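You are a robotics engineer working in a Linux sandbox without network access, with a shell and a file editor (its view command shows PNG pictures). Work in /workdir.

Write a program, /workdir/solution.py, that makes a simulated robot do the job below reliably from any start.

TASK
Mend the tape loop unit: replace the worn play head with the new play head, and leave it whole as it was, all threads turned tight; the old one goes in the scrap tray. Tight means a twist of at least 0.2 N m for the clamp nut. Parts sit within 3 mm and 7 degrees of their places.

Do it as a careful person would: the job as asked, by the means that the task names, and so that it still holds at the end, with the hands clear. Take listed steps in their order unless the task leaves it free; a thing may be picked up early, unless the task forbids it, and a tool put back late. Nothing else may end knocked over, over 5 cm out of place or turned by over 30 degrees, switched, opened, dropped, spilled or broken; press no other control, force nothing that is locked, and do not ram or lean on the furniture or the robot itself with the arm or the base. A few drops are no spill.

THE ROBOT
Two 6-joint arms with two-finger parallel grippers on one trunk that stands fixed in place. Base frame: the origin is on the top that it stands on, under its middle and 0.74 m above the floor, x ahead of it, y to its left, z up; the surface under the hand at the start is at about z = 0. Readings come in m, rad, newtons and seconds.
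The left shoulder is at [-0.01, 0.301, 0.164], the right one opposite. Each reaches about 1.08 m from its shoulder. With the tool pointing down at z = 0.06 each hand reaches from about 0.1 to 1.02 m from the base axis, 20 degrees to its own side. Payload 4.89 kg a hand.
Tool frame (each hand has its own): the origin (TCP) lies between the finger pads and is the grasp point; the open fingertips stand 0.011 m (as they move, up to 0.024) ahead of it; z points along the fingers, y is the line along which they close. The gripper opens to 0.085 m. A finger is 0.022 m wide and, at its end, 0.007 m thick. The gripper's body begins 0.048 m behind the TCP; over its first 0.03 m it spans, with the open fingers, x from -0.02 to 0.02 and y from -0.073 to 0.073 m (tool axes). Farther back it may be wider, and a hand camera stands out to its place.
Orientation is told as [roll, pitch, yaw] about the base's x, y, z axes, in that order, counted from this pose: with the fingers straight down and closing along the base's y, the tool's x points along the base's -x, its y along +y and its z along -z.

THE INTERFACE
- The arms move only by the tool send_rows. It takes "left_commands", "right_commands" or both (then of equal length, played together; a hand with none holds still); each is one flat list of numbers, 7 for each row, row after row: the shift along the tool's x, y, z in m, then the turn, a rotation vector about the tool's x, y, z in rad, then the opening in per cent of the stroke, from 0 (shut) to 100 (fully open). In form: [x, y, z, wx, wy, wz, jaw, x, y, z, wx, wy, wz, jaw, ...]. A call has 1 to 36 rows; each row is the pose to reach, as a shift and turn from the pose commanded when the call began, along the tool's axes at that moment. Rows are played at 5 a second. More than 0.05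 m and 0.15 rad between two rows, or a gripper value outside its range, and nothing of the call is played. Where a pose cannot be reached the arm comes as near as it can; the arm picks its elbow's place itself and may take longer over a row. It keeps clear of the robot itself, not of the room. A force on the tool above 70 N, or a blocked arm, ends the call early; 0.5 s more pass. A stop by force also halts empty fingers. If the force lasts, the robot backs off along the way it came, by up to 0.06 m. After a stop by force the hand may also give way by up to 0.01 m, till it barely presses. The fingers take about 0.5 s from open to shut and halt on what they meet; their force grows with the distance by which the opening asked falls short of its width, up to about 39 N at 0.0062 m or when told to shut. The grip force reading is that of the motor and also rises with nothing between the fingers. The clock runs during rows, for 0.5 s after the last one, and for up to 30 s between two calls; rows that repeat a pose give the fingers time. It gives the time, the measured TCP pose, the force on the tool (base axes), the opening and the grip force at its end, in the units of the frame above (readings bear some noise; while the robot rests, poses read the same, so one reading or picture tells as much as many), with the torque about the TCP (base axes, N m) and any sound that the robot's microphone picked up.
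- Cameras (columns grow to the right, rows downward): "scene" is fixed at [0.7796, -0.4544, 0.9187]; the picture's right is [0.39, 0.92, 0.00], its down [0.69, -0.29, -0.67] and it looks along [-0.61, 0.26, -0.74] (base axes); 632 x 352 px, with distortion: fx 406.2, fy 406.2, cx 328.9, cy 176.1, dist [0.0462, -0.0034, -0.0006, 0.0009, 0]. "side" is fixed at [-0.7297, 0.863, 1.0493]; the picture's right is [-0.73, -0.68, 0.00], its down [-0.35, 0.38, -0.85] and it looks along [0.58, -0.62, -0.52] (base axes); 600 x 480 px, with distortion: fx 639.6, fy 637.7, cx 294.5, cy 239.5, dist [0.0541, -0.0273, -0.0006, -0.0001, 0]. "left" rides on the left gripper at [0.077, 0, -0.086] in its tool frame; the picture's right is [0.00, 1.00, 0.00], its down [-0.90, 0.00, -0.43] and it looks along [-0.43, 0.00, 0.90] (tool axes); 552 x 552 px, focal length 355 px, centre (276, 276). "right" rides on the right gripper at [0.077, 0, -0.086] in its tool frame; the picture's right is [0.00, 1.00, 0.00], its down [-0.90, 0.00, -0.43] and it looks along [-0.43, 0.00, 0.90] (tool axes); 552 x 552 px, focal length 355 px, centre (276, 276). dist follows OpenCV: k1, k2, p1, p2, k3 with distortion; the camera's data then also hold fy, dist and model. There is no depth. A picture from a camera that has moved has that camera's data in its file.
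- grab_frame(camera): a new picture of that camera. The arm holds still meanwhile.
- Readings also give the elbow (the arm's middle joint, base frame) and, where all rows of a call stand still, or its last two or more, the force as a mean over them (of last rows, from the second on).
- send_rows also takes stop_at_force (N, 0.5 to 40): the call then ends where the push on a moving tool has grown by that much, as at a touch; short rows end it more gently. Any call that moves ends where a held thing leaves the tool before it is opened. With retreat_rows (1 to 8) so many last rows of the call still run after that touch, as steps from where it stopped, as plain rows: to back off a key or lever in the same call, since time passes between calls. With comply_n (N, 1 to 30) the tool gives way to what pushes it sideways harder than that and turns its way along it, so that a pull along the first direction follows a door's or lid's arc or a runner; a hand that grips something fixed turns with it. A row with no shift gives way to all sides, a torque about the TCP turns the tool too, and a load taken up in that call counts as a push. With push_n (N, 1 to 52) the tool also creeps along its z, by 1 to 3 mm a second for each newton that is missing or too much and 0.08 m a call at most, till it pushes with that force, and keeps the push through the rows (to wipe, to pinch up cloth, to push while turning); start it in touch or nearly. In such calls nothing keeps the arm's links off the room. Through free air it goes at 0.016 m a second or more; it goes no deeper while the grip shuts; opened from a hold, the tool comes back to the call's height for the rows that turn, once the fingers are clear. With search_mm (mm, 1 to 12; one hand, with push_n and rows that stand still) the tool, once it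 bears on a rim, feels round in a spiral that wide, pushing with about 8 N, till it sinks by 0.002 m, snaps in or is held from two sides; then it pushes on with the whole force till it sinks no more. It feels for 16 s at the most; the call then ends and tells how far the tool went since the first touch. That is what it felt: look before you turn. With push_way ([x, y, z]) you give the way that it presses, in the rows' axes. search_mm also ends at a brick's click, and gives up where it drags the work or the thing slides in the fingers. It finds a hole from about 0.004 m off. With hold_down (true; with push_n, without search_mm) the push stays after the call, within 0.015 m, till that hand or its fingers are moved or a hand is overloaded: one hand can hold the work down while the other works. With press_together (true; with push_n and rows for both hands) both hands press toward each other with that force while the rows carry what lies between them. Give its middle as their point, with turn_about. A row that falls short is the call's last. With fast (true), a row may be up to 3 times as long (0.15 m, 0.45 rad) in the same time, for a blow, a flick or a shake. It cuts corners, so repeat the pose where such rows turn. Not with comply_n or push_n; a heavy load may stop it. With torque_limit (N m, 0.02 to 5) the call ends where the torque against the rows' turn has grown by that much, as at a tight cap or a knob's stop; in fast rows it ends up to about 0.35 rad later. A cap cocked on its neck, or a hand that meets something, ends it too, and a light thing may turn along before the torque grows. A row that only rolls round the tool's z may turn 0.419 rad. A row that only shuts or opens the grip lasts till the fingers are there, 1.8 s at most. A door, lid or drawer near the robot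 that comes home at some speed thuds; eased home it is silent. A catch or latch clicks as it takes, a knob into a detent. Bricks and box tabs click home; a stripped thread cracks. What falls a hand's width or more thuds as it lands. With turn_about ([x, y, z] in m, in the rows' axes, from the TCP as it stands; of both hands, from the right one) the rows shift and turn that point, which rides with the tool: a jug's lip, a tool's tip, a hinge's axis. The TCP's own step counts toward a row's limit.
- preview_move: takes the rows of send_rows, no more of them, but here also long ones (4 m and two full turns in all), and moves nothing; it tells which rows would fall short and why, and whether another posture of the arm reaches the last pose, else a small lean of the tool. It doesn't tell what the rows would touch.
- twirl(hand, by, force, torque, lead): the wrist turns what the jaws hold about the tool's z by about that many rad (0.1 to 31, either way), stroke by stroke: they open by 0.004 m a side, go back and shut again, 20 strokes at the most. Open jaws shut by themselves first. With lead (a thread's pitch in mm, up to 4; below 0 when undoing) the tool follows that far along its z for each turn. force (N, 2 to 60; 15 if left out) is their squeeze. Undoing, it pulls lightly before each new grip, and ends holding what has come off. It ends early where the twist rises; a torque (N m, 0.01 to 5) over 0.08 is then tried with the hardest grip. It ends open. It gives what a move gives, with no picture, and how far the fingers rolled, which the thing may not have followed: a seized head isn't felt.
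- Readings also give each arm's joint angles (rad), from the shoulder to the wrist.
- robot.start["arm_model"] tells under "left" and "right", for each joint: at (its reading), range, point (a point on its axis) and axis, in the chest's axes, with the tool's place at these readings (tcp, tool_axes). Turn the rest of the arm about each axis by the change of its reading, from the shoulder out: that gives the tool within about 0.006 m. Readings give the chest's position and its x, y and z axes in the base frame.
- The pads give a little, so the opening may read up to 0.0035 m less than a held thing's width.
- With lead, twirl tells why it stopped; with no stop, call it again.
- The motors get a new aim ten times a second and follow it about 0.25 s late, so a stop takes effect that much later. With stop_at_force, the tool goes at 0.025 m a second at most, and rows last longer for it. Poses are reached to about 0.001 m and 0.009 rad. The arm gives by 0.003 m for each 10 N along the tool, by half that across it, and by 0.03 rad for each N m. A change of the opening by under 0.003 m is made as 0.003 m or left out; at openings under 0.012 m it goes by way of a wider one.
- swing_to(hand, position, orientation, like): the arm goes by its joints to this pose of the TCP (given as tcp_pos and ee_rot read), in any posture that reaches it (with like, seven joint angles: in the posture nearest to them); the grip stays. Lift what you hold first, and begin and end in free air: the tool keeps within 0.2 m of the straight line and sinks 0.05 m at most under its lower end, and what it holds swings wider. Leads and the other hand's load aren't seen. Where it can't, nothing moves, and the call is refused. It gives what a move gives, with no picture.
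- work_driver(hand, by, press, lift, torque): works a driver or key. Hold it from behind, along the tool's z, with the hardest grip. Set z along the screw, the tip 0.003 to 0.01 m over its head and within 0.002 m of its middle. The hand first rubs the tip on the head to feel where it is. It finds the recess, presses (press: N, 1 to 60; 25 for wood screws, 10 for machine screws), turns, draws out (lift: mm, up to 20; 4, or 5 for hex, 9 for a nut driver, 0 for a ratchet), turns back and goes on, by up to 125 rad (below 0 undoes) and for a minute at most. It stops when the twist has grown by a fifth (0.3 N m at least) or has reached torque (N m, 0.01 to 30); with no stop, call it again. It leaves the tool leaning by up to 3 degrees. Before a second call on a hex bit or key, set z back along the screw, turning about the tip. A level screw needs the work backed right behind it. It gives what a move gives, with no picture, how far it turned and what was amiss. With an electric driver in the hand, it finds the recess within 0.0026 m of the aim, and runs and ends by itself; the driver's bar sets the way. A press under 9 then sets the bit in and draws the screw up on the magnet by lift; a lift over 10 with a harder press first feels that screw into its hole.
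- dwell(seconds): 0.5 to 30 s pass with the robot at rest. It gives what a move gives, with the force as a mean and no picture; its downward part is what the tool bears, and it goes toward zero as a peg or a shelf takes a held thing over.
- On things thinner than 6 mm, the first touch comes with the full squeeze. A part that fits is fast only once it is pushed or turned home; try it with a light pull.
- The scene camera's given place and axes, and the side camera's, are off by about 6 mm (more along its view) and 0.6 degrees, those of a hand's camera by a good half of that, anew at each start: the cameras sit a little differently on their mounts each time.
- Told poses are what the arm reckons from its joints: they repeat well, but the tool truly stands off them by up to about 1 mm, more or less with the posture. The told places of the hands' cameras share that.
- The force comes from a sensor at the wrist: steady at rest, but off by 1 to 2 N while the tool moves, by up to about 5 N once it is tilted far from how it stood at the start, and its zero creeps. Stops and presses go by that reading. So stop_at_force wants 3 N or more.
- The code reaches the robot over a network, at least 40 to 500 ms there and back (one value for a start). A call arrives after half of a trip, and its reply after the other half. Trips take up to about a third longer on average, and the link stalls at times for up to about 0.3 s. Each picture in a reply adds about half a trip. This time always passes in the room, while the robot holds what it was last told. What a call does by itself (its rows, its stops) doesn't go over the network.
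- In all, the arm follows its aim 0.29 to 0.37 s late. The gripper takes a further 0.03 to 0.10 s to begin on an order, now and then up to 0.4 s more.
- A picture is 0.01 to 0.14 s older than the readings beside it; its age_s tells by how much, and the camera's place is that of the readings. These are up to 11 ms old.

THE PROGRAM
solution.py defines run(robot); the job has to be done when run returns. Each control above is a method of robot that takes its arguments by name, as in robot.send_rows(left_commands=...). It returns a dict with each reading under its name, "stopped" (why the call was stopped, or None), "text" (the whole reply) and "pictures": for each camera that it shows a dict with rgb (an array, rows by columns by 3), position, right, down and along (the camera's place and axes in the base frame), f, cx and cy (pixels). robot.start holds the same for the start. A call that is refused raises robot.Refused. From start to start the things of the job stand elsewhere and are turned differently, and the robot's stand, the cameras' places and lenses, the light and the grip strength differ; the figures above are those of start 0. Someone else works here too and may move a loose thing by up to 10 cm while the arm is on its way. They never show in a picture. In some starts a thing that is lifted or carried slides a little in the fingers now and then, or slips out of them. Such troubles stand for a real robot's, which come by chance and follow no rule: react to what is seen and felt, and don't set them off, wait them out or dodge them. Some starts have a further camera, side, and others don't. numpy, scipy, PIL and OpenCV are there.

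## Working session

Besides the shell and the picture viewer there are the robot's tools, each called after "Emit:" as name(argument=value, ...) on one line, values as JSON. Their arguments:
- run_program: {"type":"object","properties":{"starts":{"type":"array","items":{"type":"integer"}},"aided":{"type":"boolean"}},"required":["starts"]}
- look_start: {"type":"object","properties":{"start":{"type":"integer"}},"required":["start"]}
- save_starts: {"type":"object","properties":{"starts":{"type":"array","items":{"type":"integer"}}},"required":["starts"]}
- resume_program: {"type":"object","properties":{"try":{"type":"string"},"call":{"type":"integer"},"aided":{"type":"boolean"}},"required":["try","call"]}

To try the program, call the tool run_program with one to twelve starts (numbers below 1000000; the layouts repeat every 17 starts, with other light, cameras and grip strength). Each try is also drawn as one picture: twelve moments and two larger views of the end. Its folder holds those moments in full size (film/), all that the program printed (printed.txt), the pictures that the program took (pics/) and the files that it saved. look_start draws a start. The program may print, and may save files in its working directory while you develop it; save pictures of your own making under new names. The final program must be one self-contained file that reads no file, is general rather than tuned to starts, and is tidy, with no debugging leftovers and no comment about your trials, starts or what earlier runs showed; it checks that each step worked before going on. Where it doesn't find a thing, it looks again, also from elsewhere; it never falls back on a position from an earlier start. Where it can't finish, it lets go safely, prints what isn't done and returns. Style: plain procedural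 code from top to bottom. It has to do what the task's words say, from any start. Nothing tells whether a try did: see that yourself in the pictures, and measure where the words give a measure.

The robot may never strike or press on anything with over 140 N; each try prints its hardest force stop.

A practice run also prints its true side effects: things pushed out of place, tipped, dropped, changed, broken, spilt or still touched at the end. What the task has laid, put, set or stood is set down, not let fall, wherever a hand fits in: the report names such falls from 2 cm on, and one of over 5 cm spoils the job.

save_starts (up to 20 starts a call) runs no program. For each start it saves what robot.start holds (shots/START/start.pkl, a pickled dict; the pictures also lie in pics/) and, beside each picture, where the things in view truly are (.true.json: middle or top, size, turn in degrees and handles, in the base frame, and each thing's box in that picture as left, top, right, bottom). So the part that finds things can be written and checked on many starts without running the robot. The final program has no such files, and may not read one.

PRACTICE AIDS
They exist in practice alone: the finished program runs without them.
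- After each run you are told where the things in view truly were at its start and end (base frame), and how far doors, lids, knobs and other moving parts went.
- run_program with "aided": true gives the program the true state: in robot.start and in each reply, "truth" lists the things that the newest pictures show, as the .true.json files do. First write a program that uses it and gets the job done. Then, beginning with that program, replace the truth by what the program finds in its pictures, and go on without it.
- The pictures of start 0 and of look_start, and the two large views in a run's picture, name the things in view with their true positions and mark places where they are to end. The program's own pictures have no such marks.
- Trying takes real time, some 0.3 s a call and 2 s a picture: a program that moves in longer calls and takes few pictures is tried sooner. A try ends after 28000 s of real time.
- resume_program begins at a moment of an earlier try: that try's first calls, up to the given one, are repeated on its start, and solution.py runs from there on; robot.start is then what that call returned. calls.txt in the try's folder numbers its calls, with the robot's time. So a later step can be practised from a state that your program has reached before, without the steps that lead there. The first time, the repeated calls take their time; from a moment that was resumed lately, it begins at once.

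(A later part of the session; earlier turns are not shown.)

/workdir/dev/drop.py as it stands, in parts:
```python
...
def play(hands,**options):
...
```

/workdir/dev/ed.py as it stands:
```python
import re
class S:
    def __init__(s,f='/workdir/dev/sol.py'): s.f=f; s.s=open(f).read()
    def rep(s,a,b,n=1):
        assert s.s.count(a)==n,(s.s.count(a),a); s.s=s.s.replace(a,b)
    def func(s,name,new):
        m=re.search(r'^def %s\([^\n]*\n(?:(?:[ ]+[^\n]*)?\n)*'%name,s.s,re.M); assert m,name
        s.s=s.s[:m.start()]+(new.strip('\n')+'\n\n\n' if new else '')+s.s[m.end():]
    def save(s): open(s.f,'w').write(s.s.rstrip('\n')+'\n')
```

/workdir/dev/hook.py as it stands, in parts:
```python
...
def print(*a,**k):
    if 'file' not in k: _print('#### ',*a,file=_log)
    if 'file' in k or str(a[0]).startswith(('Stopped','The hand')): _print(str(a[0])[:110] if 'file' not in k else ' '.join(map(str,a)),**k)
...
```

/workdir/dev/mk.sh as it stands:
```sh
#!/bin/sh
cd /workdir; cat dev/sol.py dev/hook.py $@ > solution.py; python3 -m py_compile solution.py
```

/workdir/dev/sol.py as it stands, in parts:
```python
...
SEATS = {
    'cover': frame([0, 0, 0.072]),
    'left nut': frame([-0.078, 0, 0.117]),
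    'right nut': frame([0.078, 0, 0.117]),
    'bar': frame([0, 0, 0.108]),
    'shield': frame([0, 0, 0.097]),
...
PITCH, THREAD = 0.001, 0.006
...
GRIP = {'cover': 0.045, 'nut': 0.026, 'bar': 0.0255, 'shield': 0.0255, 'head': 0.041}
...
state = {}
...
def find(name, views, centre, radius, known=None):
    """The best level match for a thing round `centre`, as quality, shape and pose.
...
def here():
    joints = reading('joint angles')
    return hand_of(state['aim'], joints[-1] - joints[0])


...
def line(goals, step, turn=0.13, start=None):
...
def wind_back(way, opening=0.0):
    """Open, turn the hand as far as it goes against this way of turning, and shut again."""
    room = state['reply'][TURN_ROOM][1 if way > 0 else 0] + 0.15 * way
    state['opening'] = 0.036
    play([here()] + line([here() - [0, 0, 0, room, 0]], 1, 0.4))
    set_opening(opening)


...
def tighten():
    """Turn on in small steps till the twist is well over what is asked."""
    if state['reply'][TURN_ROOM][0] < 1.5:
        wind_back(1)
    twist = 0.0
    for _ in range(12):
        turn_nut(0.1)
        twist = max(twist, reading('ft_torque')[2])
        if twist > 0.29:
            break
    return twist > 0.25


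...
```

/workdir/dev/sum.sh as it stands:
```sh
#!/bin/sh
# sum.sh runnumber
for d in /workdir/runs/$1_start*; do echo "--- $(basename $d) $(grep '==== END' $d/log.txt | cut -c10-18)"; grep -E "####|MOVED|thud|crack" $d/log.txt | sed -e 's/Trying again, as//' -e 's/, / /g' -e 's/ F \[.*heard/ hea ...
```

Emit:
run_program(starts=[201,202,203,204,205,206,207,208,209,210,211,212], aided=true)

```text
start 201: the program ran to its end; ended at 838 s after 433 calls; force stops 0; side effects: none; picture: runs/031_start201/film.png
truly, at the start (base frame, m): tape loop unit middle [0.184, 0.076, 0.066], turned -103.0 degrees; new play head middle [0.244, 0.344, 0.015], turned -164.0 degrees; head cover middle [0.172, 0.079, 0.105], turned -103.0 degrees; echo leaflet middle [0.495, 0.074, 0.133], turned -96.0 degrees; purple mini plug middle [0.549, 0.607, 0.014], turned -90.0 degrees; spare head pad middle [0.238, 0.391, 0.006], turned -93.0 degrees
truly, at the end (base frame, m): tape loop unit middle [0.184, 0.076, 0.066], turned -103.0 degrees; new play head middle [0.165, 0.044, 0.091], turned -103.0 degrees; head cover middle [0.172, 0.079, 0.105], turned -103.0 degrees; worn play head middle [0.234, -0.191, 0.019], turned -123.0 degrees; echo scrap top [0.236, -0.191, 0.004], turned -123.0 degrees; spare head pad middle [0.237, 0.394, 0.006], turned -92.0 degrees; echo leaflet middle [0.495, 0.074, 0.133], turned -96.0 degrees

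start 202: the program ran to its end; ended at 898 s after 414 calls; force stops 0; side effects: none; picture: runs/031_start202/film.png
truly, at the start (base frame, m): tape loop unit middle [0.225, 0.116, 0.066], turned -79.0 degrees; new play head middle [0.261, 0.415, 0.009], turned 97.0 degrees; head cover middle [0.213, 0.113, 0.105], turned -79.0 degrees; echo scrap top [0.264, -0.169, 0.004], turned -92.0 degrees; echo leaflet middle [0.506, 0.101, 0.133], turned -90.0 degrees; purple mini plug middle [0.549, 0.607, 0.014], turned -90.0 degrees; red mini plug middle [0.549, 0.639, 0.014], turned -90.0 degrees; green mini plug middle [0.549, 0.671, 0.014], turned -90.0 degrees; purple mini lead middle [0.395, 0.607, 0.011]; orange mini plug middle [0.549, 0.703, 0.014], turned -90.0 degrees; red mini lead middle [0.395, 0.639, 0.011]; green mini lead middle [0.395, 0.671, 0.011]; left lead board middle [0.395, 0.655, 0.004], turned -90.0 degrees; orange mini lead middle [0.395, 0.703, 0.011]
truly, at the end (base frame, m): tape loop unit middle [0.225, 0.116, 0.066], turned -79.0 degrees; head cover middle [0.213, 0.113, 0.105], turned -79.0 degrees; worn play head middle [0.263, -0.171, 0.019], turned -93.0 degrees; echo scrap top [0.264, -0.169, 0.004], turned -92.0 degrees; echo leaflet middle [0.506, 0.101, 0.133], turned -90.0 degrees; spare head pad middle [0.208, 0.389, 0.006], turned -76.0 degrees

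start 203: the program ran to its end; ended at 920 s after 431 calls; force stops 0; side effects: none; picture: runs/031_start203/film.png
truly, at the start (base frame, m): tape loop unit middle [0.214, 0.049, 0.066], turned -90.0 degrees; new play head middle [0.283, 0.32, 0.009], turned 80.0 degrees; head cover middle [0.202, 0.048, 0.105], turned -90.0 degrees; echo scrap top [0.225, -0.268, 0.004], turned -110.0 degrees; echo leaflet middle [0.488, 0.035, 0.133], turned -107.0 degrees
truly, at the end (base frame, m): tape loop unit middle [0.213, 0.049, 0.066], turned -90.0 degrees; new play head middle [0.202, 0.012, 0.091], turned -90.0 degrees; head cover middle [0.201, 0.049, 0.105], turned -89.0 degrees; worn play head middle [0.222, -0.268, 0.019], turned -110.0 degrees; echo scrap top [0.225, -0.268, 0.004], turned -110.0 degrees; spare head pad middle [0.224, 0.33, 0.006], turned -99.0 degrees; purple mini lead middle [0.395, 0.507, 0.011]

start 204: the program ran to its end; ended at 916 s after 426 calls; force stops 0; side effects: none; picture: runs/031_start204/film.png
truly, at the start (base frame, m): tape loop unit middle [0.196, -0.108, 0.066], turned -86.0 degrees; new play head middle [0.16, 0.183, 0.011], turned -86.0 degrees; head cover middle [0.184, -0.109, 0.105], turned -86.0 degrees; echo scrap top [0.24, -0.363, 0.004], turned -89.0 degrees; echo leaflet middle [0.463, -0.039, 0.133], turned -94.0 degrees; red kids t-shirt middle [0.452, -0.618, 0.044], its own corners (two of the hem, then the upper outer ends) [[0.446, -0.558, 0.01], [0.46, -0.619, 0.006], [0.349, -0.661, 0.005], [0.534, -0.571, 0.005]], the middle of its top edge [0.422, -0.663, 0.009], 16% lying open; merch bin middle [0.44, -0.613, 0.043], turned -90.0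 degrees; scrap tray middle [0.24, -0.363, 0.011], turned -89.0 degrees
truly, at the end (base frame, m): tape loop unit middle [0.196, -0.108, 0.066], turned -86.0 degrees; new play head middle [0.187, -0.146, 0.091], turned -86.0 degrees; head cover middle [0.184, -0.109, 0.105], turned -86.0 degrees; worn play head middle [0.238, -0.363, 0.019], turned -88.0 degrees; echo scrap top [0.24, -0.363, 0.004], turned -89.0 degrees; purple mini lead middle [0.395, 0.407, 0.011]; red mini lead middle [0.395, 0.439, 0.011]; purple mini plug middle [0.242, 0.407, 0.014], turned 90.0 degrees; green mini lead middle [0.395, 0.471, 0.011]; red mini plug middle [0.242, 0.439, 0.014], turned 90.0 degrees; left lead board middle [0.395, 0.455, 0.004], turned -90.0 degrees; green mini plug middle [0.242, 0.471, 0.014], turned 90.0 degrees; orange mini lead middle [0.395, 0.503, 0.011]

start 205: the program ran to its end; ended at 895 s after 535 calls; force stops 0; side effects: none; picture: runs/031_start205/film.png
truly, at the start (base frame, m): tape loop unit middle [0.216, 0.124, 0.066], turned -90.0 degrees; new play head middle [0.219, 0.33, 0.009], turned 7.0 degrees; head cover middle [0.204, 0.124, 0.105], turned -90.0 degrees; echo scrap top [0.205, -0.172, 0.004], turned -63.0 degrees; echo leaflet middle [0.469, 0.101, 0.133], turned -80.0 degrees; purple mini lead middle [0.395, 0.607, 0.011]; red mini lead middle [0.395, 0.639, 0.011]; green mini lead middle [0.395, 0.671, 0.011]; left lead board middle [0.395, 0.655, 0.004], turned -90.0 degrees; purple mini plug middle [0.549, 0.607, 0.014], turned -90.0 degrees; red mini plug middle [0.549, 0.639, 0.014], turned -90.0 degrees; orange mini lead middle [0.395, 0.703, 0.011]; purple mini plug middle [0.242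, 0.607, 0.014], turned 90.0 degrees; green mini plug middle [0.549, 0.671, 0.014], turned -90.0 degrees; red mini plug middle [0.242, 0.639, 0.014], turned 90.0 degrees; green mini plug middle [0.242, 0.671, 0.014], turned 90.0 degrees
truly, at the end (base frame, m): tape loop unit middle [0.215, 0.124, 0.066], turned -90.0 degrees; head cover middle [0.203, 0.124, 0.105], turned -89.0 degrees; worn play head middle [0.204, -0.171, 0.019], turned -154.0 degrees; echo scrap top [0.205, -0.172, 0.004], turned -63.0 degrees; echo leaflet middle [0.469, 0.101, 0.133], turned -80.0 degrees; spare head pad middle [0.216, 0.392, 0.006], turned -86.0 degrees

start 206: the program ran to its end; ended at 833 s after 420 calls; force stops 0; side effects: none; picture: runs/031_start206/film.png
truly, at the start (base frame, m): tape loop unit middle [0.177, 0.099, 0.066], turned -92.0 degrees; new play head middle [0.196, 0.325, 0.027], turned -113.0 degrees; head cover middle [0.165, 0.099, 0.105], turned -92.0 degrees; echo scrap top [0.158, -0.247, 0.004], turned -104.0 degrees; echo leaflet middle [0.44, -0.031, 0.133], turned -77.0 degrees; purple mini plug middle [0.499, 0.557, 0.014], turned -90.0 degrees; red mini plug middle [0.499, 0.589, 0.014], turned -90.0 degrees; green mini plug middle [0.499, 0.621, 0.014], turned -90.0 degrees; orange mini plug middle [0.499, 0.653, 0.014], turned -90.0 degrees; purple mini lead middle [0.345, 0.557, 0.011]; red mini lead middle [0.345, 0.589, 0.011]
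truly, at the end (base frame, m): tape loop unit middle [0.177, 0.099, 0.066], turned -92.0 degrees; head cover middle [0.165, 0.099, 0.105], turned -92.0 degrees; worn play head middle [0.156, -0.245, 0.019], turned -104.0 degrees; echo scrap top [0.158, -0.247, 0.004], turned -104.0 degrees

start 207: the program ran to its end; ended at 881 s after 432 calls; force stops 0; side effects: none; picture: runs/031_start207/film.png
truly, at the start (base frame, m): tape loop unit middle [0.157, 0.052, 0.066], turned -88.0 degrees; new play head middle [0.236, 0.359, 0.009], turned 158.0 degrees; head cover middle [0.145, 0.052, 0.105], turned -88.0 degrees; echo scrap top [0.217, -0.296, 0.004], turned -84.0 degrees; echo leaflet middle [0.466, -0.059, 0.133], turned -84.0 degrees; red kids t-shirt middle [0.452, -0.518, 0.044], its own corners (two of the hem, then the upper outer ends) [[0.446, -0.458, 0.01], [0.46, -0.519, 0.006], [0.349, -0.561, 0.005], [0.534, -0.471, 0.005]], the middle of its top edge [0.422, -0.563, 0.009], 16% lying open; merch bin middle [0.44, -0.513, 0.043], turned -90.0 degrees
truly, at the end (base frame, m): tape loop unit middle [0.157, 0.052, 0.066], turned -88.0 degrees; new play head middle [0.147, 0.015, 0.091], turned -88.0 degrees; head cover middle [0.145, 0.052, 0.105], turned -88.0 degrees; worn play head middle [0.215, -0.297, 0.019], turned -84.0 degrees; echo scrap top [0.217, -0.296, 0.004], turned -84.0 degrees; spare head pad middle [0.214, 0.298, 0.006], turned -114.0 degrees; purple mini lead middle [0.395, 0.507, 0.011]

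start 208: the program ran to its end; ended at 904 s after 458 calls; force stops 0; side effects: none; picture: runs/031_start208/film.png
truly, at the start (base frame, m): tape loop unit middle [0.218, 0.125, 0.066], turned -86.0 degrees; new play head middle [0.273, 0.374, 0.015], turned -28.0 degrees; head cover middle [0.206, 0.124, 0.105], turned -86.0 degrees; echo scrap top [0.242, -0.211, 0.004], turned -59.0 degrees; echo leaflet middle [0.492, 0.104, 0.133], turned -96.0 degrees; purple mini plug middle [0.549, 0.607, 0.014], turned -90.0 degrees; purple mini lead middle [0.395, 0.607, 0.011]; red mini plug middle [0.549, 0.639, 0.014], turned -90.0 degrees; red mini lead middle [0.395, 0.639, 0.011]; green mini plug middle [0.549, 0.671, 0.014], turned -90.0 degrees; left lead board middle [0.395, 0.655, 0.004], turned -90.0 degrees; green mini lead middle [0.395, 0.671, 0.011]; orange mini plug middle [0.549, 0.703, 0.014], turned -90.0 degrees; orange mini lead middle [0.395, 0.703, 0.011]; spare head pad middle [0.225, 0.393, 0.006], turned -93.0 degrees
truly, at the end (base frame, m): tape loop unit middle [0.218, 0.125, 0.066], turned -86.0 degrees; new play head middle [0.209, 0.088, 0.091], turned -86.0 degrees; head cover middle [0.206, 0.124, 0.105], turned -86.0 degrees; worn play head middle [0.239, -0.21, 0.019], turned -149.0 degrees; echo scrap top [0.242, -0.211, 0.004], turned -59.0 degrees; echo leaflet middle [0.492, 0.104, 0.133], turned -96.0 degrees; spare head pad middle [0.225, 0.393, 0.006], turned -93.0 degrees

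start 209: the program ran to its end; ended at 861 s after 463 calls; force stops 0; side effects: none; picture: runs/031_start209/film.png
truly, at the start (base frame, m): tape loop unit middle [0.215, 0.029, 0.066], turned -108.0 degrees; new play head middle [0.279, 0.333, 0.015], turned -112.0 degrees; head cover middle [0.203, 0.033, 0.105], turned -108.0 degrees; echo scrap top [0.247, -0.288, 0.004], turned -69.0 degrees; echo leaflet middle [0.495, -0.013, 0.133], turned -98.0 degrees; purple mini plug middle [0.549, 0.507, 0.014], turned -90.0 degrees; red mini plug middle [0.549, 0.539, 0.014], turned -90.0 degrees
truly, at the end (base frame, m): tape loop unit middle [0.215, 0.029, 0.066], turned -108.0 degrees; new play head middle [0.193, -0.001, 0.091], turned -108.0 degrees; head cover middle [0.203, 0.033, 0.105], turned -108.0 degrees; worn play head middle [0.246, -0.29, 0.019], turned -69.0 degrees; echo scrap top [0.247, -0.288, 0.004], turned -69.0 degrees; spare head pad middle [0.233, 0.302, 0.006], turned -87.0 degrees; purple mini lead middle [0.395, 0.507, 0.011]

start 210: the program ran to its end; ended at 1016 s after 563 calls; force stops 0; side effects: none; picture: runs/031_start210/film.png
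truly, at the start (base frame, m): tape loop unit middle [0.227, 0.074, 0.066], turned -100.0 degrees; new play head middle [0.248, 0.341, 0.015], turned -122.0 degrees; head cover middle [0.215, 0.076, 0.105], turned -100.0 degrees; echo scrap top [0.256, -0.192, 0.004], turned -77.0 degrees; echo leaflet middle [0.518, 0.11, 0.133], turned -80.0 degrees; spare head pad middle [0.236, 0.39, 0.006], turned -90.0 degrees; purple mini lead middle [0.395, 0.607, 0.011]
truly, at the end (base frame, m): tape loop unit middle [0.227, 0.074, 0.066], turned -100.0 degrees; new play head middle [0.209, 0.041, 0.091], turned -100.0 degrees; head cover middle [0.215, 0.076, 0.105], turned -100.0 degrees; worn play head middle [0.254, -0.194, 0.019], turned -78.0 degrees; echo scrap top [0.256, -0.192, 0.004], turned -77.0 degrees; echo leaflet middle [0.518, 0.11, 0.133], turned -80.0 degrees; spare head pad middle [0.236, 0.39, 0.006], turned -90.0 degrees

start 211: the program ran to its end; ended at 839 s after 413 calls; force stops 0; side effects: none; picture: runs/031_start211/film.png
truly, at the start (base frame, m): tape loop unit middle [0.172, 0.089, 0.066], turned -83.0 degrees; new play head middle [0.273, 0.403, 0.009], turned 65.0 degrees; head cover middle [0.16, 0.088, 0.105], turned -83.0 degrees; echo scrap top [0.234, -0.19, 0.004], turned -75.0 degrees; echo leaflet middle [0.464, 0.057, 0.133], turned -80.0 degrees; scrap tray middle [0.234, -0.19, 0.011], turned -75.0 degrees
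truly, at the end (base frame, m): tape loop unit middle [0.172, 0.089, 0.066], turned -83.0 degrees; new play head middle [0.165, 0.052, 0.091], turned -83.0 degrees; head cover middle [0.16, 0.088, 0.105], turned -83.0 degrees; worn play head middle [0.231, -0.19, 0.019], turned -74.0 degrees; echo scrap top [0.234, -0.19, 0.004], turned -75.0 degrees; echo leaflet middle [0.464, 0.057, 0.133], turned -80.0 degrees; spare head pad middle [0.214, 0.413, 0.006], turned -105.0 degrees

start 212: the program ran to its end; ended at 937 s after 424 calls; force stops 0; side effects: none; picture: runs/031_start212/film.png
truly, at the start (base frame, m): tape loop unit middle [0.164, 0.074, 0.066], turned -92.0 degrees; new play head middle [0.212, 0.44, 0.015], turned -89.0 degrees; head cover middle [0.152, 0.075, 0.105], turned -92.0 degrees; echo scrap top [0.242, -0.183, 0.004], turned -97.0 degrees; echo leaflet middle [0.469, 0.064, 0.133], turned -74.0 degrees; purple mini plug middle [0.549, 0.607, 0.014], turned -90.0 degrees; red mini plug middle [0.549, 0.639, 0.014], turned -90.0 degrees; green mini plug middle [0.549, 0.671, 0.014], turned -90.0 degrees; orange mini plug middle [0.549, 0.703, 0.014], turned -90.0 degrees; purple mini lead middle [0.395, 0.607, 0.011]; red mini lead middle [0.395, 0.639, 0.011]
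truly, at the end (base frame, m): tape loop unit middle [0.163, 0.074, 0.066], turned -92.0 degrees; head cover middle [0.151, 0.075, 0.105], turned -92.0 degrees; worn play head middle [0.24, -0.184, 0.019], turned -97.0 degrees; echo scrap top [0.242, -0.183, 0.004], turned -97.0 degrees; spare head pad middle [0.23, 0.39, 0.006], turned -90.0 degrees; echo leaflet middle [0.469, 0.064, 0.133], turned -74.0 degrees
```

```bash
cd /workdir; sh dev/sum.sh 031; cat dev/res.py | head -40; for d in runs/031_*; do echo -n "$(basename $d): "; grep "turn_nut<tighten" $d/log.txt | awk '{for(i=1;i<=NF;i++) if($i=="T") printf "%s ",$(i+1)}'; echo; done
```

```text
--- 031_start201 t 838.4 m
      1    !!MOVED head cover [0.411 0.445 0.033] 0.0 0 -> [0.348 0.477 0.033] 1.0 0
--- 031_start202 t 897.9 m
--- 031_start203 t 919.9 m
      1    !!MOVED new play head [0.283 0.32 0.009] 80.0 90 -> [0.353 0.388 0.009] 87.0 90
      1 ####   the fingers did not close on the new head.
--- 031_start204 t 916.1 m
--- 031_start205 t 895.1 m
      1    !!MOVED new play head [0.219 0.33 0.009] 7.0 90 -> [0.218 0.326 0.009] 28.0 90
      1    !!MOVED new play head [0.323 0.418 0.009] 144.0 90 -> [0.325 0.415 0.009] 127.0 90
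--- 031_start206 t 832.5 m
--- 031_start207 t 881.1 m
--- 031_start208 t 903.5 m
--- 031_start209 t 861.3 m
      1    !!MOVED clamp bar [0.516 0.31 0.005] 0.0 0 -> [0.479 0.299 0.005] -1.0 0
      1    !!MOVED clamp bar [0.479 0.299 0.005] -1.0 0 -> [0.467 0.295 0.005] -1.0 0
--- 031_start210 t 1016.1 
      2 ####   the left nut slipped out of the fingers.
--- 031_start211 t 839.1 m
--- 031_start212 t 936.5 m
# res.py run pic codefile : solution.py that restores the state saved with that picture and runs body() from codefile
import sys,pickle,base64,zlib,re,subprocess
run,n,code=sys.argv[1].replace('_','_start'),int(sys.argv[2]),sys.argv[3]
d=pickle.load(open(f'/workdir/runs/{run}/v{n:03d}.pkl','rb'))
call=[l.split()[0] for l in open(f'/workdir/runs/{run}/log.txt') if re.search(r'PIC %d$'%n,l)][0]
blob=base64.b64encode(zlib.compress(pickle.dumps(d['state']))).decode()
open('/workdir/tmp/x.py','w').write(f'''
import base64,zlib
def _run(robot):
    state.update(_pk.loads(zlib.decompress(base64.b64decode("{blob}"))),robot=robot)
    _D['n']={call}; _D['pic']={n}
    state['reply']=robot.dwell(seconds=0.5)
    body()
'''+open(code).read())
subprocess.run(['sh','/workdir/dev/mk.sh','/workdir/tmp/x.py']); print('resume',run,'call',call)
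031_start201: 0.35 0.31 
031_start202: 0.22 0.26 0.33 0.24 0.3 
031_start203: 0.27 0.38 0.25 0.32 
031_start204: 0.2 0.27 0.41 0.21 0.23 0.29 0.4 
031_start205: 0.23 0.32 0.23 0.22 0.33 
031_start206: 0.24 0.3 0.12 0.36 
031_start207: 0.28 0.36 0.2 0.17 0.25 0.29 0.37 
031_start208: 0.21 0.36 0.09 0.09 0.1 0.11 0.11 0.1 0.11 0.1 0.11 0.1 0.08 0.11 0.08 0.09 0.06 0.1 0.11 0.12 0.12 0.1 0.13 0.14 0.16 0.16 0.11 0.14 0.4 
031_start209: 0.23 0.31 0.19 0.26 0.34 
031_start210: 0.35 0.24 0.28 0.22 0.37 
031_start211: 0.2 0.26 0.3 0.31 
031_start212: 0.32 0.33 
```

```bash
cd /workdir; grep -E "turn_nut<(screw_on|tighten)|STEP refit" runs/031_start208/log.txt | cut -c1-210 | sed -e 's/<screw_on<refit//' -e 's/move<//' | tail -52
```

```text
==== STEP refit new head t 482.6
==== STEP refit shield t 522.0
==== STEP refit bar t 550.5
==== STEP refit right nut t 595.9
337 t624 turn_nut<screw_on 15 {'torque_limit': 0.12} [211.5, 46.3, 149.2] [-0.0, 2.52] F [2.3, 1.7, 0.1] T 0.07 w 24.9 IH [1.0, -0.0, 0.0] y0 t0 
340 t634 turn_nut<screw_on 15 {'torque_limit': 0.12} [211.8, 46.2, 148.1] [-0.0, 2.53] F [2.0, 2.6, 0.2] T 0.07 w 24.3 IH [1.0, 0.0, 0.0] y0 t0 
343 t644 turn_nut<screw_on 15 {'torque_limit': 0.12} [211.6, 46.3, 147.3] [-0.01, 2.52] F [2.2, 0.8, 0.3] T 0.06 w 24.9 IH [1.0, 0.0, 0.0] y0 t0 
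346 t654 turn_nut<screw_on 15 {'torque_limit': 0.12} [211.8, 45.9, 146.6] [-0.0, 2.52] F [3.7, -1.3, 0.3] T 0.07 w 24.9 IH [0.0, -0.0, 1.0] y0 t0 
349 t664 turn_nut<screw_on 15 {'torque_limit': 0.12} [211.7, 46.6, 145.8] [-0.0, 2.52] F [2.3, 2.1, -0.1] T 0.07 w 24.9 IH [1.0, 0.0, 1.0] y0 t0 
352 t678 turn_nut<screw_on 36 {'torque_limit': 0.12} [211.8, 46.2, 145.0] [-0.0, 2.96] F [4.3, -0.4, -0.4] T 0.06 w 24.9 IH [0.0, 0.0, 1.0] y0 t0 
353 t680 turn_nut<screw_on 3 {'torque_limit': 0.12} [211.8, 46.1, 144.9] [-0.0, 2.52] F [4.7, -1.5, 0.0] T 0.07 w 24.9 IH [1.0, -0.0, 1.0] y0 t0 
356 t691 turn_nut<screw_on 36 {'torque_limit': 0.12} [211.8, 46.1, 144.3] [-0.0, -0.99] F [0.5, -1.3, -0.1] T -0.1 w 24.9 IH [0.0, 0.0, 0.0] y0 t0 stopped in row 22 (left hand): the torque grew by the amou
357 t692 turn_nut<tighten 1  [211.8, 46.2, 144.3] [-0.0, -1.08] F [-0.3, -2.0, 0.1] T 0.21 w 24.9 IH [0.0, 0.0, 0.0] y0 t0 
358 t693 turn_nut<tighten 1  [211.8, 46.2, 144.3] [-0.0, -1.17] F [-0.1, -0.9, 0.0] T 0.36 w 24.9 IH [0.0, 0.0, 0.0] y0 t0 
==== STEP refit left nut t 697.4
380 t739 turn_nut<screw_on 15 {'torque_limit': 0.12} [199.4, 202.0, 144.9] [-0.01, 3.04] F [5.1, 0.4, -0.2] T 0.08 w 24.9 IH [1.0, -0.0, -4.0] y0 t0 
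383 t749 turn_nut<screw_on 15 {'torque_limit': 0.12} [199.3, 202.1, 144.0] [-0.01, 3.04] F [5.3, 0.3, -0.2] T 0.07 w 24.9 IH [1.0, -0.0, -4.0] y0 t0 
386 t760 turn_nut<screw_on 15 {'torque_limit': 0.12} [199.2, 202.0, 143.8] [-0.01, 3.04] F [3.6, 3.5, 0.0] T 0.06 w 24.3 IH [1.0, -0.0, -3.0] y0 t0 
389 t770 turn_nut<screw_on 15 {'torque_limit': 0.12} [199.4, 201.8, 142.2] [-0.0, 3.04] F [5.6, -0.1, -0.1] T 0.08 w 24.3 IH [1.0, -0.0, -4.0] y0 t0 
392 t780 turn_nut<screw_on 15 {'torque_limit': 0.12} [199.6, 201.7, 141.4] [-0.01, 3.04] F [3.1, 2.7, -0.6] T 0.07 w 24.9 IH [1.0, -0.0, -3.0] y0 t0 
395 t790 turn_nut<screw_on 36 {'torque_limit': 0.12} [200.7, 202.1, 141.4] [-0.01, 0.68] F [0.2, -0.7, -0.1] T 0.03 w 24.9 IH [1.0, 0.0, -3.0] y0 t0 stopped in row 14 (left hand): the torque grew by the am
396 t791 turn_nut<tighten 1  [200.8, 202.1, 141.4] [-0.01, 0.6] F [-1.1, 0.2, 0.0] T 0.09 w 24.9 IH [1.0, 0.0, -3.0] y0 t0 
397 t792 turn_nut<tighten 1  [200.8, 202.0, 141.3] [-0.01, 0.5] F [-0.7, -0.7, 0.8] T 0.09 w 24.9 IH [1.0, 0.0, -3.0] y0 t0 
398 t793 turn_nut<tighten 1  [200.9, 202.0, 141.3] [-0.01, 0.4] F [-0.4, -1.3, 0.1] T 0.1 w 24.9 IH [1.0, 0.0, -3.0] y0 t0 
399 t794 turn_nut<tighten 1  [200.9, 201.9, 141.3] [-0.01, 0.3] F [0.1, -0.4, 0.2] T 0.11 w 24.9 IH [1.0, 0.0, -3.0] y0 t0 
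400 t795 turn_nut<tighten 1  [200.9, 201.9, 141.3] [-0.01, 0.2] F [-1.3, -0.4, 1.3] T 0.11 w 24.9 IH [1.0, 0.0, -3.0] y0 t0 
401 t796 turn_nut<tighten 1  [200.9, 201.8, 141.3] [-0.01, 0.1] F [-0.4, -0.6, -0.2] T 0.1 w 24.9 IH [1.0, 0.0, -3.0] y0 t0 
402 t798 turn_nut<tighten 1  [200.9, 201.7, 141.3] [-0.01, 0.0] F [-0.1, 0.1, -0.1] T 0.11 w 24.9 IH [1.0, 0.0, -3.0] y0 t0 
403 t799 turn_nut<tighten 1  [200.9, 201.7, 141.3] [-0.01, -0.1] F [0.2, -0.8, 0.1] T 0.1 w 24.9 IH [1.0, 0.0, -3.0] y0 t0 
404 t800 turn_nut<tighten 1  [200.9, 201.7, 141.3] [-0.01, -0.19] F [1.7, -4.5, -0.2] T 0.11 w 24.9 IH [1.0, 0.0, -3.0] y0 t0 
405 t801 turn_nut<tighten 1  [200.9, 201.6, 141.3] [-0.02, -0.3] F [1.6, -5.3, -0.3] T 0.1 w 24.9 IH [1.0, 0.0, -3.0] y0 t0 
406 t802 turn_nut<tighten 1  [200.8, 201.7, 141.0] [-0.02, -0.4] F [2.6, -4.7, 0.3] T 0.08 w 24.9 IH [1.0, 0.0, -4.0] y0 t0 
407 t803 turn_nut<tighten 1  [200.8, 201.7, 140.9] [-0.02, -0.5] F [1.6, -4.7, -0.4] T 0.11 w 24.9 IH [1.0, -0.0, -4.0] y0 t0 
410 t816 turn_nut<screw_on 36 {'torque_limit': 0.12} [200.0, 201.7, 141.2] [-0.02, -1.92] F [-2.1, -1.7, 1.3] T 0.04 w 24.9 IH [1.0, -0.0, -3.0] y0 t0 stopped in row 31 (left hand): the torque grew by the 
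411 t817 turn_nut<tighten 1  [199.9, 201.7, 141.2] [-0.02, -1.99] F [1.0, -1.8, -0.2] T 0.08 w 24.9 IH [1.0, 0.0, -3.0] y0 t0 
412 t818 turn_nut<tighten 1  [199.9, 201.7, 141.2] [-0.02, -2.09] F [0.0, -1.8, -0.1] T 0.09 w 24.9 IH [1.0, -0.0, -3.0] y0 t0 
413 t819 turn_nut<tighten 1  [199.9, 201.7, 141.2] [-0.02, -2.19] F [-0.8, -1.1, 0.1] T 0.06 w 24.9 IH [1.0, -0.0, -3.0] y0 t0 
414 t820 turn_nut<tighten 1  [199.9, 201.7, 141.2] [-0.02, -2.29] F [-0.7, -0.6, -0.1] T 0.1 w 24.9 IH [1.0, -0.0, -3.0] y0 t0 
415 t821 turn_nut<tighten 1  [199.9, 201.8, 141.2] [-0.02, -2.39] F [-0.2, -0.7, -0.4] T 0.11 w 24.9 IH [1.0, -0.0, -3.0] y0 t0 
416 t822 turn_nut<tighten 1  [199.9, 201.8, 141.2] [-0.01, -2.49] F [-0.4, -1.4, -0.2] T 0.12 w 24.9 IH [1.0, -0.0, -3.0] y0 t0 
417 t823 turn_nut<tighten 1  [199.9, 201.8, 141.3] [-0.02, -2.59] F [-1.3, 0.6, -0.2] T 0.12 w 24.9 IH [1.0, -0.0, -2.0] y0 t0 
418 t825 turn_nut<tighten 1  [199.9, 201.8, 141.3] [-0.01, -2.69] F [-1.3, 0.5, 0.1] T 0.1 w 24.9 IH [0.0, -0.0, -2.0] y0 t0 
419 t826 turn_nut<tighten 1  [199.9, 201.8, 141.3] [-0.02, -2.79] F [-1.0, -0.1, 0.1] T 0.13 w 24.9 IH [1.0, -0.0, -2.0] y0 t0 
420 t827 turn_nut<tighten 1  [199.9, 201.8, 141.3] [-0.02, -2.89] F [-0.9, 0.2, -0.4] T 0.14 w 24.9 IH [0.0, -0.0, -2.0] y0 t0 
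421 t828 turn_nut<tighten 1  [199.9, 201.9, 141.3] [-0.02, -2.99] F [-1.5, 1.0, 0.2] T 0.16 w 24.9 IH [0.0, -0.0, -2.0] y0 t0 
422 t829 turn_nut<tighten 1  [199.9, 201.9, 141.3] [-0.02, -3.09] F [-0.6, 0.5, -0.3] T 0.16 w 24.9 IH [0.0, -0.0, -2.0] y0 t0 
425 t837 turn_nut<screw_on 36 {'torque_limit': 0.12} [199.8, 201.6, 141.4] [-0.01, 1.14] F [0.2, -1.2, 0.0] T 0.01 w 24.9 IH [-0.0, 0.0, -2.0] y0 t0 stopped in row 10 (left hand): the torque grew by the am
426 t838 turn_nut<tighten 1  [199.8, 201.5, 141.4] [-0.01, 1.06] F [-0.9, 0.2, 1.0] T 0.11 w 24.9 IH [-0.0, 0.0, -2.0] y0 t0 
427 t839 turn_nut<tighten 1  [199.8, 201.6, 141.4] [-0.01, 0.96] F [-0.9, -1.0, 0.3] T 0.14 w 24.9 IH [-0.0, 0.0, -2.0] y0 t0 
428 t840 turn_nut<tighten 1  [199.9, 201.7, 141.5] [-0.01, 0.87] F [-0.2, 0.0, -0.1] T 0.4 w 24.9 IH [0.0, 0.0, -2.0] y0 t0 
==== STEP refit cover t 844.4
```

```bash
cd /workdir; sed -n '/STEP refit left nut/,/^380 /p' runs/031_start208/log.txt | cut -c1-190 | tail -12; cat > solution.py <<'E'
def run(robot):
    out=[]
    for i in range(16):
        r=robot.send_rows(left_commands=[0,0,0,0,0,0.06,0])
        out.append('%.2f%s'%(r['left_ft_torque'][2],'!'+r['text'][r['text'].find('heard'):][:40] if 'heard' in r['text'] else ''))
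    print(' '.join(out))
E
```

```text
369 t710 set_opening<take<fit_in 1  [263.5, 205.9, 107.6] [0.0, -0.78] F [-0.2, -1.2, 0.3] T 0.06 w 24.9 IH [-0.0, 1.0, -0.0] y0 t0 
370 t712 move<rise<take 3  [263.2, 206.1, 123.7] [0.0, -0.78] F [-0.3, -1.1, -0.7] T 0.03 w 24.9 IH [-1.0, 1.0, -0.0] y0 t0 
372 t717 travel<bring_over<fit_in 20  [199.4, 201.4, 173.6] [0.0, 0.07] F [-0.1, -0.7, 0.0] T 0.03 w 24.9 IH [-0.0, -0.0, -0.0] y0 t0 
373 look<look<check_load PIC 51
   FIT check_load q 0.65 [0.1, -0.4, -0.0, 0.1, -0.0, 1.1]
374 t718 move<line_up<fit_in 2  [199.5, 201.2, 173.6] [0.0, 0.07] F [0.0, -0.6, -0.1] T 0.04 w 24.9 IH [-0.0, -0.0, -0.0] y0 t0 
375 t720 move<fit_in<refit 11 {'stop_at_force': 4} [200.1, 201.1, 156.7] [-0.0, 0.07] F [-0.2, -0.7, -0.8] T 0.04 w 24.9 IH [-1.0, -0.0, 0.0] y0 t0 stopped in row 8 (left hand): the force on
376 t730 push<fit_in<refit 3 {'push_n': 6, 'search_mm': 4} [198.6, 201.5, 146.0] [-0.01, 0.07] F [0.5, -1.2, 0.9] T 0.06 w 24.9 IH [-1.0, 0.0, -4.0] y0 t0 the left tool went since the first 
377 t731 move<push<fit_in 1  [198.6, 201.5, 146.0] [-0.01, 0.07] F [0.2, -0.4, 0.6] T 0.06 w 24.9 IH [-1.0, 0.0, -4.0] y0 t0 
378 t734 wind_back<screw_on<refit 7  [198.8, 201.5, 145.6] [-0.01, 2.37] F [-0.2, -0.5, 0.0] T 0.06 w 36.3 IH [1.0, -1.0, -4.0] y0 t0 
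379 t735 set_opening<wind_back<screw_on 1  [199.8, 202.4, 145.9] [-0.01, 2.37] F [2.3, 2.8, 0.5] T 0.04 w 24.9 IH [1.0, 0.0, -4.0] y0 t0 
380 t739 move<turn_nut<screw_on 15 {'torque_limit': 0.12} [199.4, 202.0, 144.9] [-0.01, 3.04] F [5.1, 0.4, -0.2] T 0.08 w 24.9 IH [1.0, -0.0, -4.0] y0 t0 
```

Emit:
resume_program(try="031_start208", call=358, aided=true)

```text
start 208: the program ran to its end; ended at 710 s after 16 calls; force stops 0; side effects: echo nut1 is still touched; picture: runs/032_start208/film.png
truly, at the start (base frame, m): tape loop unit middle [0.218, 0.125, 0.066], turned -86.0 degrees; new play head middle [0.273, 0.374, 0.015], turned -28.0 degrees; head cover middle [0.206, 0.124, 0.105], turned -86.0 degrees; echo scrap top [0.242, -0.211, 0.004], turned -59.0 degrees; echo leaflet middle [0.492, 0.104, 0.133], turned -96.0 degrees; purple mini plug middle [0.549, 0.607, 0.014], turned -90.0 degrees; purple mini lead middle [0.395, 0.607, 0.011]; red mini plug middle [0.549, 0.639, 0.014], turned -90.0 degrees; red mini lead middle [0.395, 0.639, 0.011]; green mini plug middle [0.549, 0.671, 0.014], turned -90.0 degrees; left lead board middle [0.395, 0.655, 0.004], turned -90.0 degrees; green mini lead middle [0.395, 0.671, 0.011]; orange mini plug middle [0.549, 0.703, 0.014], turned -90.0 degrees; orange mini lead middle [0.395, 0.703, 0.011]; spare head pad middle [0.225, 0.393, 0.006], turned -93.0 degrees
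truly, at the end (base frame, m): tape loop unit middle [0.218, 0.125, 0.066], turned -86.0 degrees; new play head middle [0.209, 0.088, 0.091], turned -86.0 degrees; head shield middle [0.206, 0.122, 0.103], turned -86.0 degrees; clamp bar middle [0.206, 0.125, 0.113], turned -86.0 degrees; clamp nut middle [0.265, 0.206, 0.088], turned -67.0 degrees; clamp nut middle [0.212, 0.046, 0.124], turned -55.0 degrees; head cover middle [0.515, 0.46, 0.033], turned -90.0 degrees; worn play head middle [0.239, -0.21, 0.019], turned -149.0 degrees; echo scrap top [0.242, -0.211, 0.004], turned -59.0 degrees; echo leaflet middle [0.492, 0.104, 0.133], turned -96.0 degrees; scrap tray middle [0.242, -0.211, 0.011], turned -59.0 degrees; spare head pad middle [0.225, 0.393, 0.006], turned -93.0 degrees
0.31 0.31 0.29 0.42 0.39 0.47 0.48 0.43 0.36 0.28 0.17 0.22 0.31 0.43 0.41 0.33
```

```bash
cd /workdir/dev; cat > e30.py <<'E'
from ed import *
s=S()
s.rep("""    state['opening'] = 0.036
    play([here()] + line([here() - [0, 0, 0, room, 0]], 1, 0.4))
""","""    goal = here() - [0, 0, 0, room, 0]
    # Any lower, the fingertips would rub on the bar.
    goal[2] = max(goal[2], SEATS['left nut'][2, 3] + GRIP['nut'] + PITCH)
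    state['opening'] = 0.036
    play([here()] + line([goal], 1, 0.4))
""")
s.rep("twist > 0.29","twist > 0.32")
s.save()
E
python3 e30.py; cat drop.py drop2.py rec.sh
```

```text
# ---- emulated drops (dev only)
_rng=np.random.default_rng()
_DR={'plan':None}
_rows_for=rows_for
def _over_unit(hand,m=0.02):
    p=between(state['things']['unit'],hand_pose(hand))[:3,3]
    return abs(p[0])<.15+m and -.078-m<p[1]<.102+m
_play=play
def play(hands,**options):
    pl=_DR['plan']
    if pl and state['held'] and state['held'][0]==pl[0] and pl[0] not in state['seated'] and not options and len(hands)>1:
        k=pl[1](hands)
        if k is not None:
            _DR['plan']=None; L('   DROP',pl[0],'at',_r(between(state['things']['unit'],hand_pose(hands[k]))[:3,3],d=0))
            lo=max(0,k-30)
            if lo: _play(hands[:lo])
            part=hands[lo:k+3]; part+= [part[-1]]*3
            cmd=_rows_for(part); rows=np.array(cmd['left_commands']).reshape(-1,7); rows[k-lo:,6]=min(100,100*(float(reading('grip_width'))+.008)/STROKE)
            state['reply']=state['robot'].send_rows(left_commands=rows.ravel().tolist()); state['aim']=measured()
            state['opening']=0.0; _play([here()]); L('   DROP FAILED'); return _play(hands[k+2:] or hands[-1:])
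    return _play(hands,**options)
def drop_at_lift(z0):
    def f(hands):
        ks=[k for k,h in enumerate(hands) if h[2]>z0()+0.036]
        return ks[0] if ks else None
    return f
def drop_on_way(sel):
    def f(hands):
        if np.ptp(np.array(hands)[:,:2],axis=0).max()<0.03: return None
        ks=[k for k,h in enumerate(hands) if sel(h)]
        return int(_rng.choice(ks)) if ks else None
    return f
_grasp=grasp
def grasp(name,grip):
    _grasp(name,grip); _DR['z0']=measured()[2,3]

# ---- random emulated drops in the real job (dev only)
_PLAN={'cover':(.6,.45),'nut':(.45,.11),'bar':(.5,.35),'shield':(.6,.11),'head':(.6,.4)}
_grasp2=grasp; _retry2=retry
def retry(step,*a,**k):
    _DR['armed']=True; return _retry2(step,*a,**k)
def grasp(name,grip):
    _grasp2(name,grip); _DR['plan']=None
    p,length=_PLAN[kind_of(name)]
    if _DR.get('armed') and _rng.random()<p and shape_of(name)==kind_of(name):
        _DR['armed']=False; z0=measured()[2,3]
        left=[0.035 if _rng.random()<.12 else _rng.uniform(.035,length)]
        def when(hands):
            d=np.cumsum(np.linalg.norm(np.diff(np.array([here()]+list(hands))[:,:3],axis=0),axis=1))
            if d[-1]<left[0]: left[0]-=d[-1]; return None
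            return int(np.argmax(d>=left[0]))
        _DR['plan']=(name,when)
_release2=release
def release(pose):
    _DR['plan']=None; _release2(pose)
#!/bin/sh
# rec.sh run : one line per recovery event
for d in /workdir/runs/$1_start$2*; do echo "--- $(basename $d) $(grep '==== END' $d/log.txt | cut -c10-18)"; awk '
/DROP/{printf "\n%s %s:", $2 $3, substr($0,index($0,"["))}
/OUTLINE/{q=substr($0,index($0," q ")+3,4); e=index($0,"ERR"); printf " O%s%s", q, e?substr($0,e+3,index(substr($0,e)," tilt")+5):""}
/FIND .* r 0.(0[1-4][0-9]*|13|2|5) /&&on{s=substr($0,index($0," r ")+3); printf " F%s", substr(s,1,index(s,"[")-2)}
/OUTLINE/{on=1} /==== STEP/{on=0}
/drag_clear.*push_n/{printf " DRAG"}
/PROBE/{printf " P:%s", $3}
/release<lay_down/&&on&&/set_opening/{printf " LAY"}
/####/&&!/slipped/{printf " #%s", substr($0,23,42)}
/Traceback/{printf " CRASH"}
END{print ""}' $d/log.txt | sed -e 's/\.0\b//g;s/, / /g;s/ tilt / t/g;s/ q / /g' | cut -c1-${3:-230} | grep -v "^$"; done
```

```bash
cd /workdir; sh dev/mk.sh dev/drop.py dev/drop2.py
```

```text
(no output)
```

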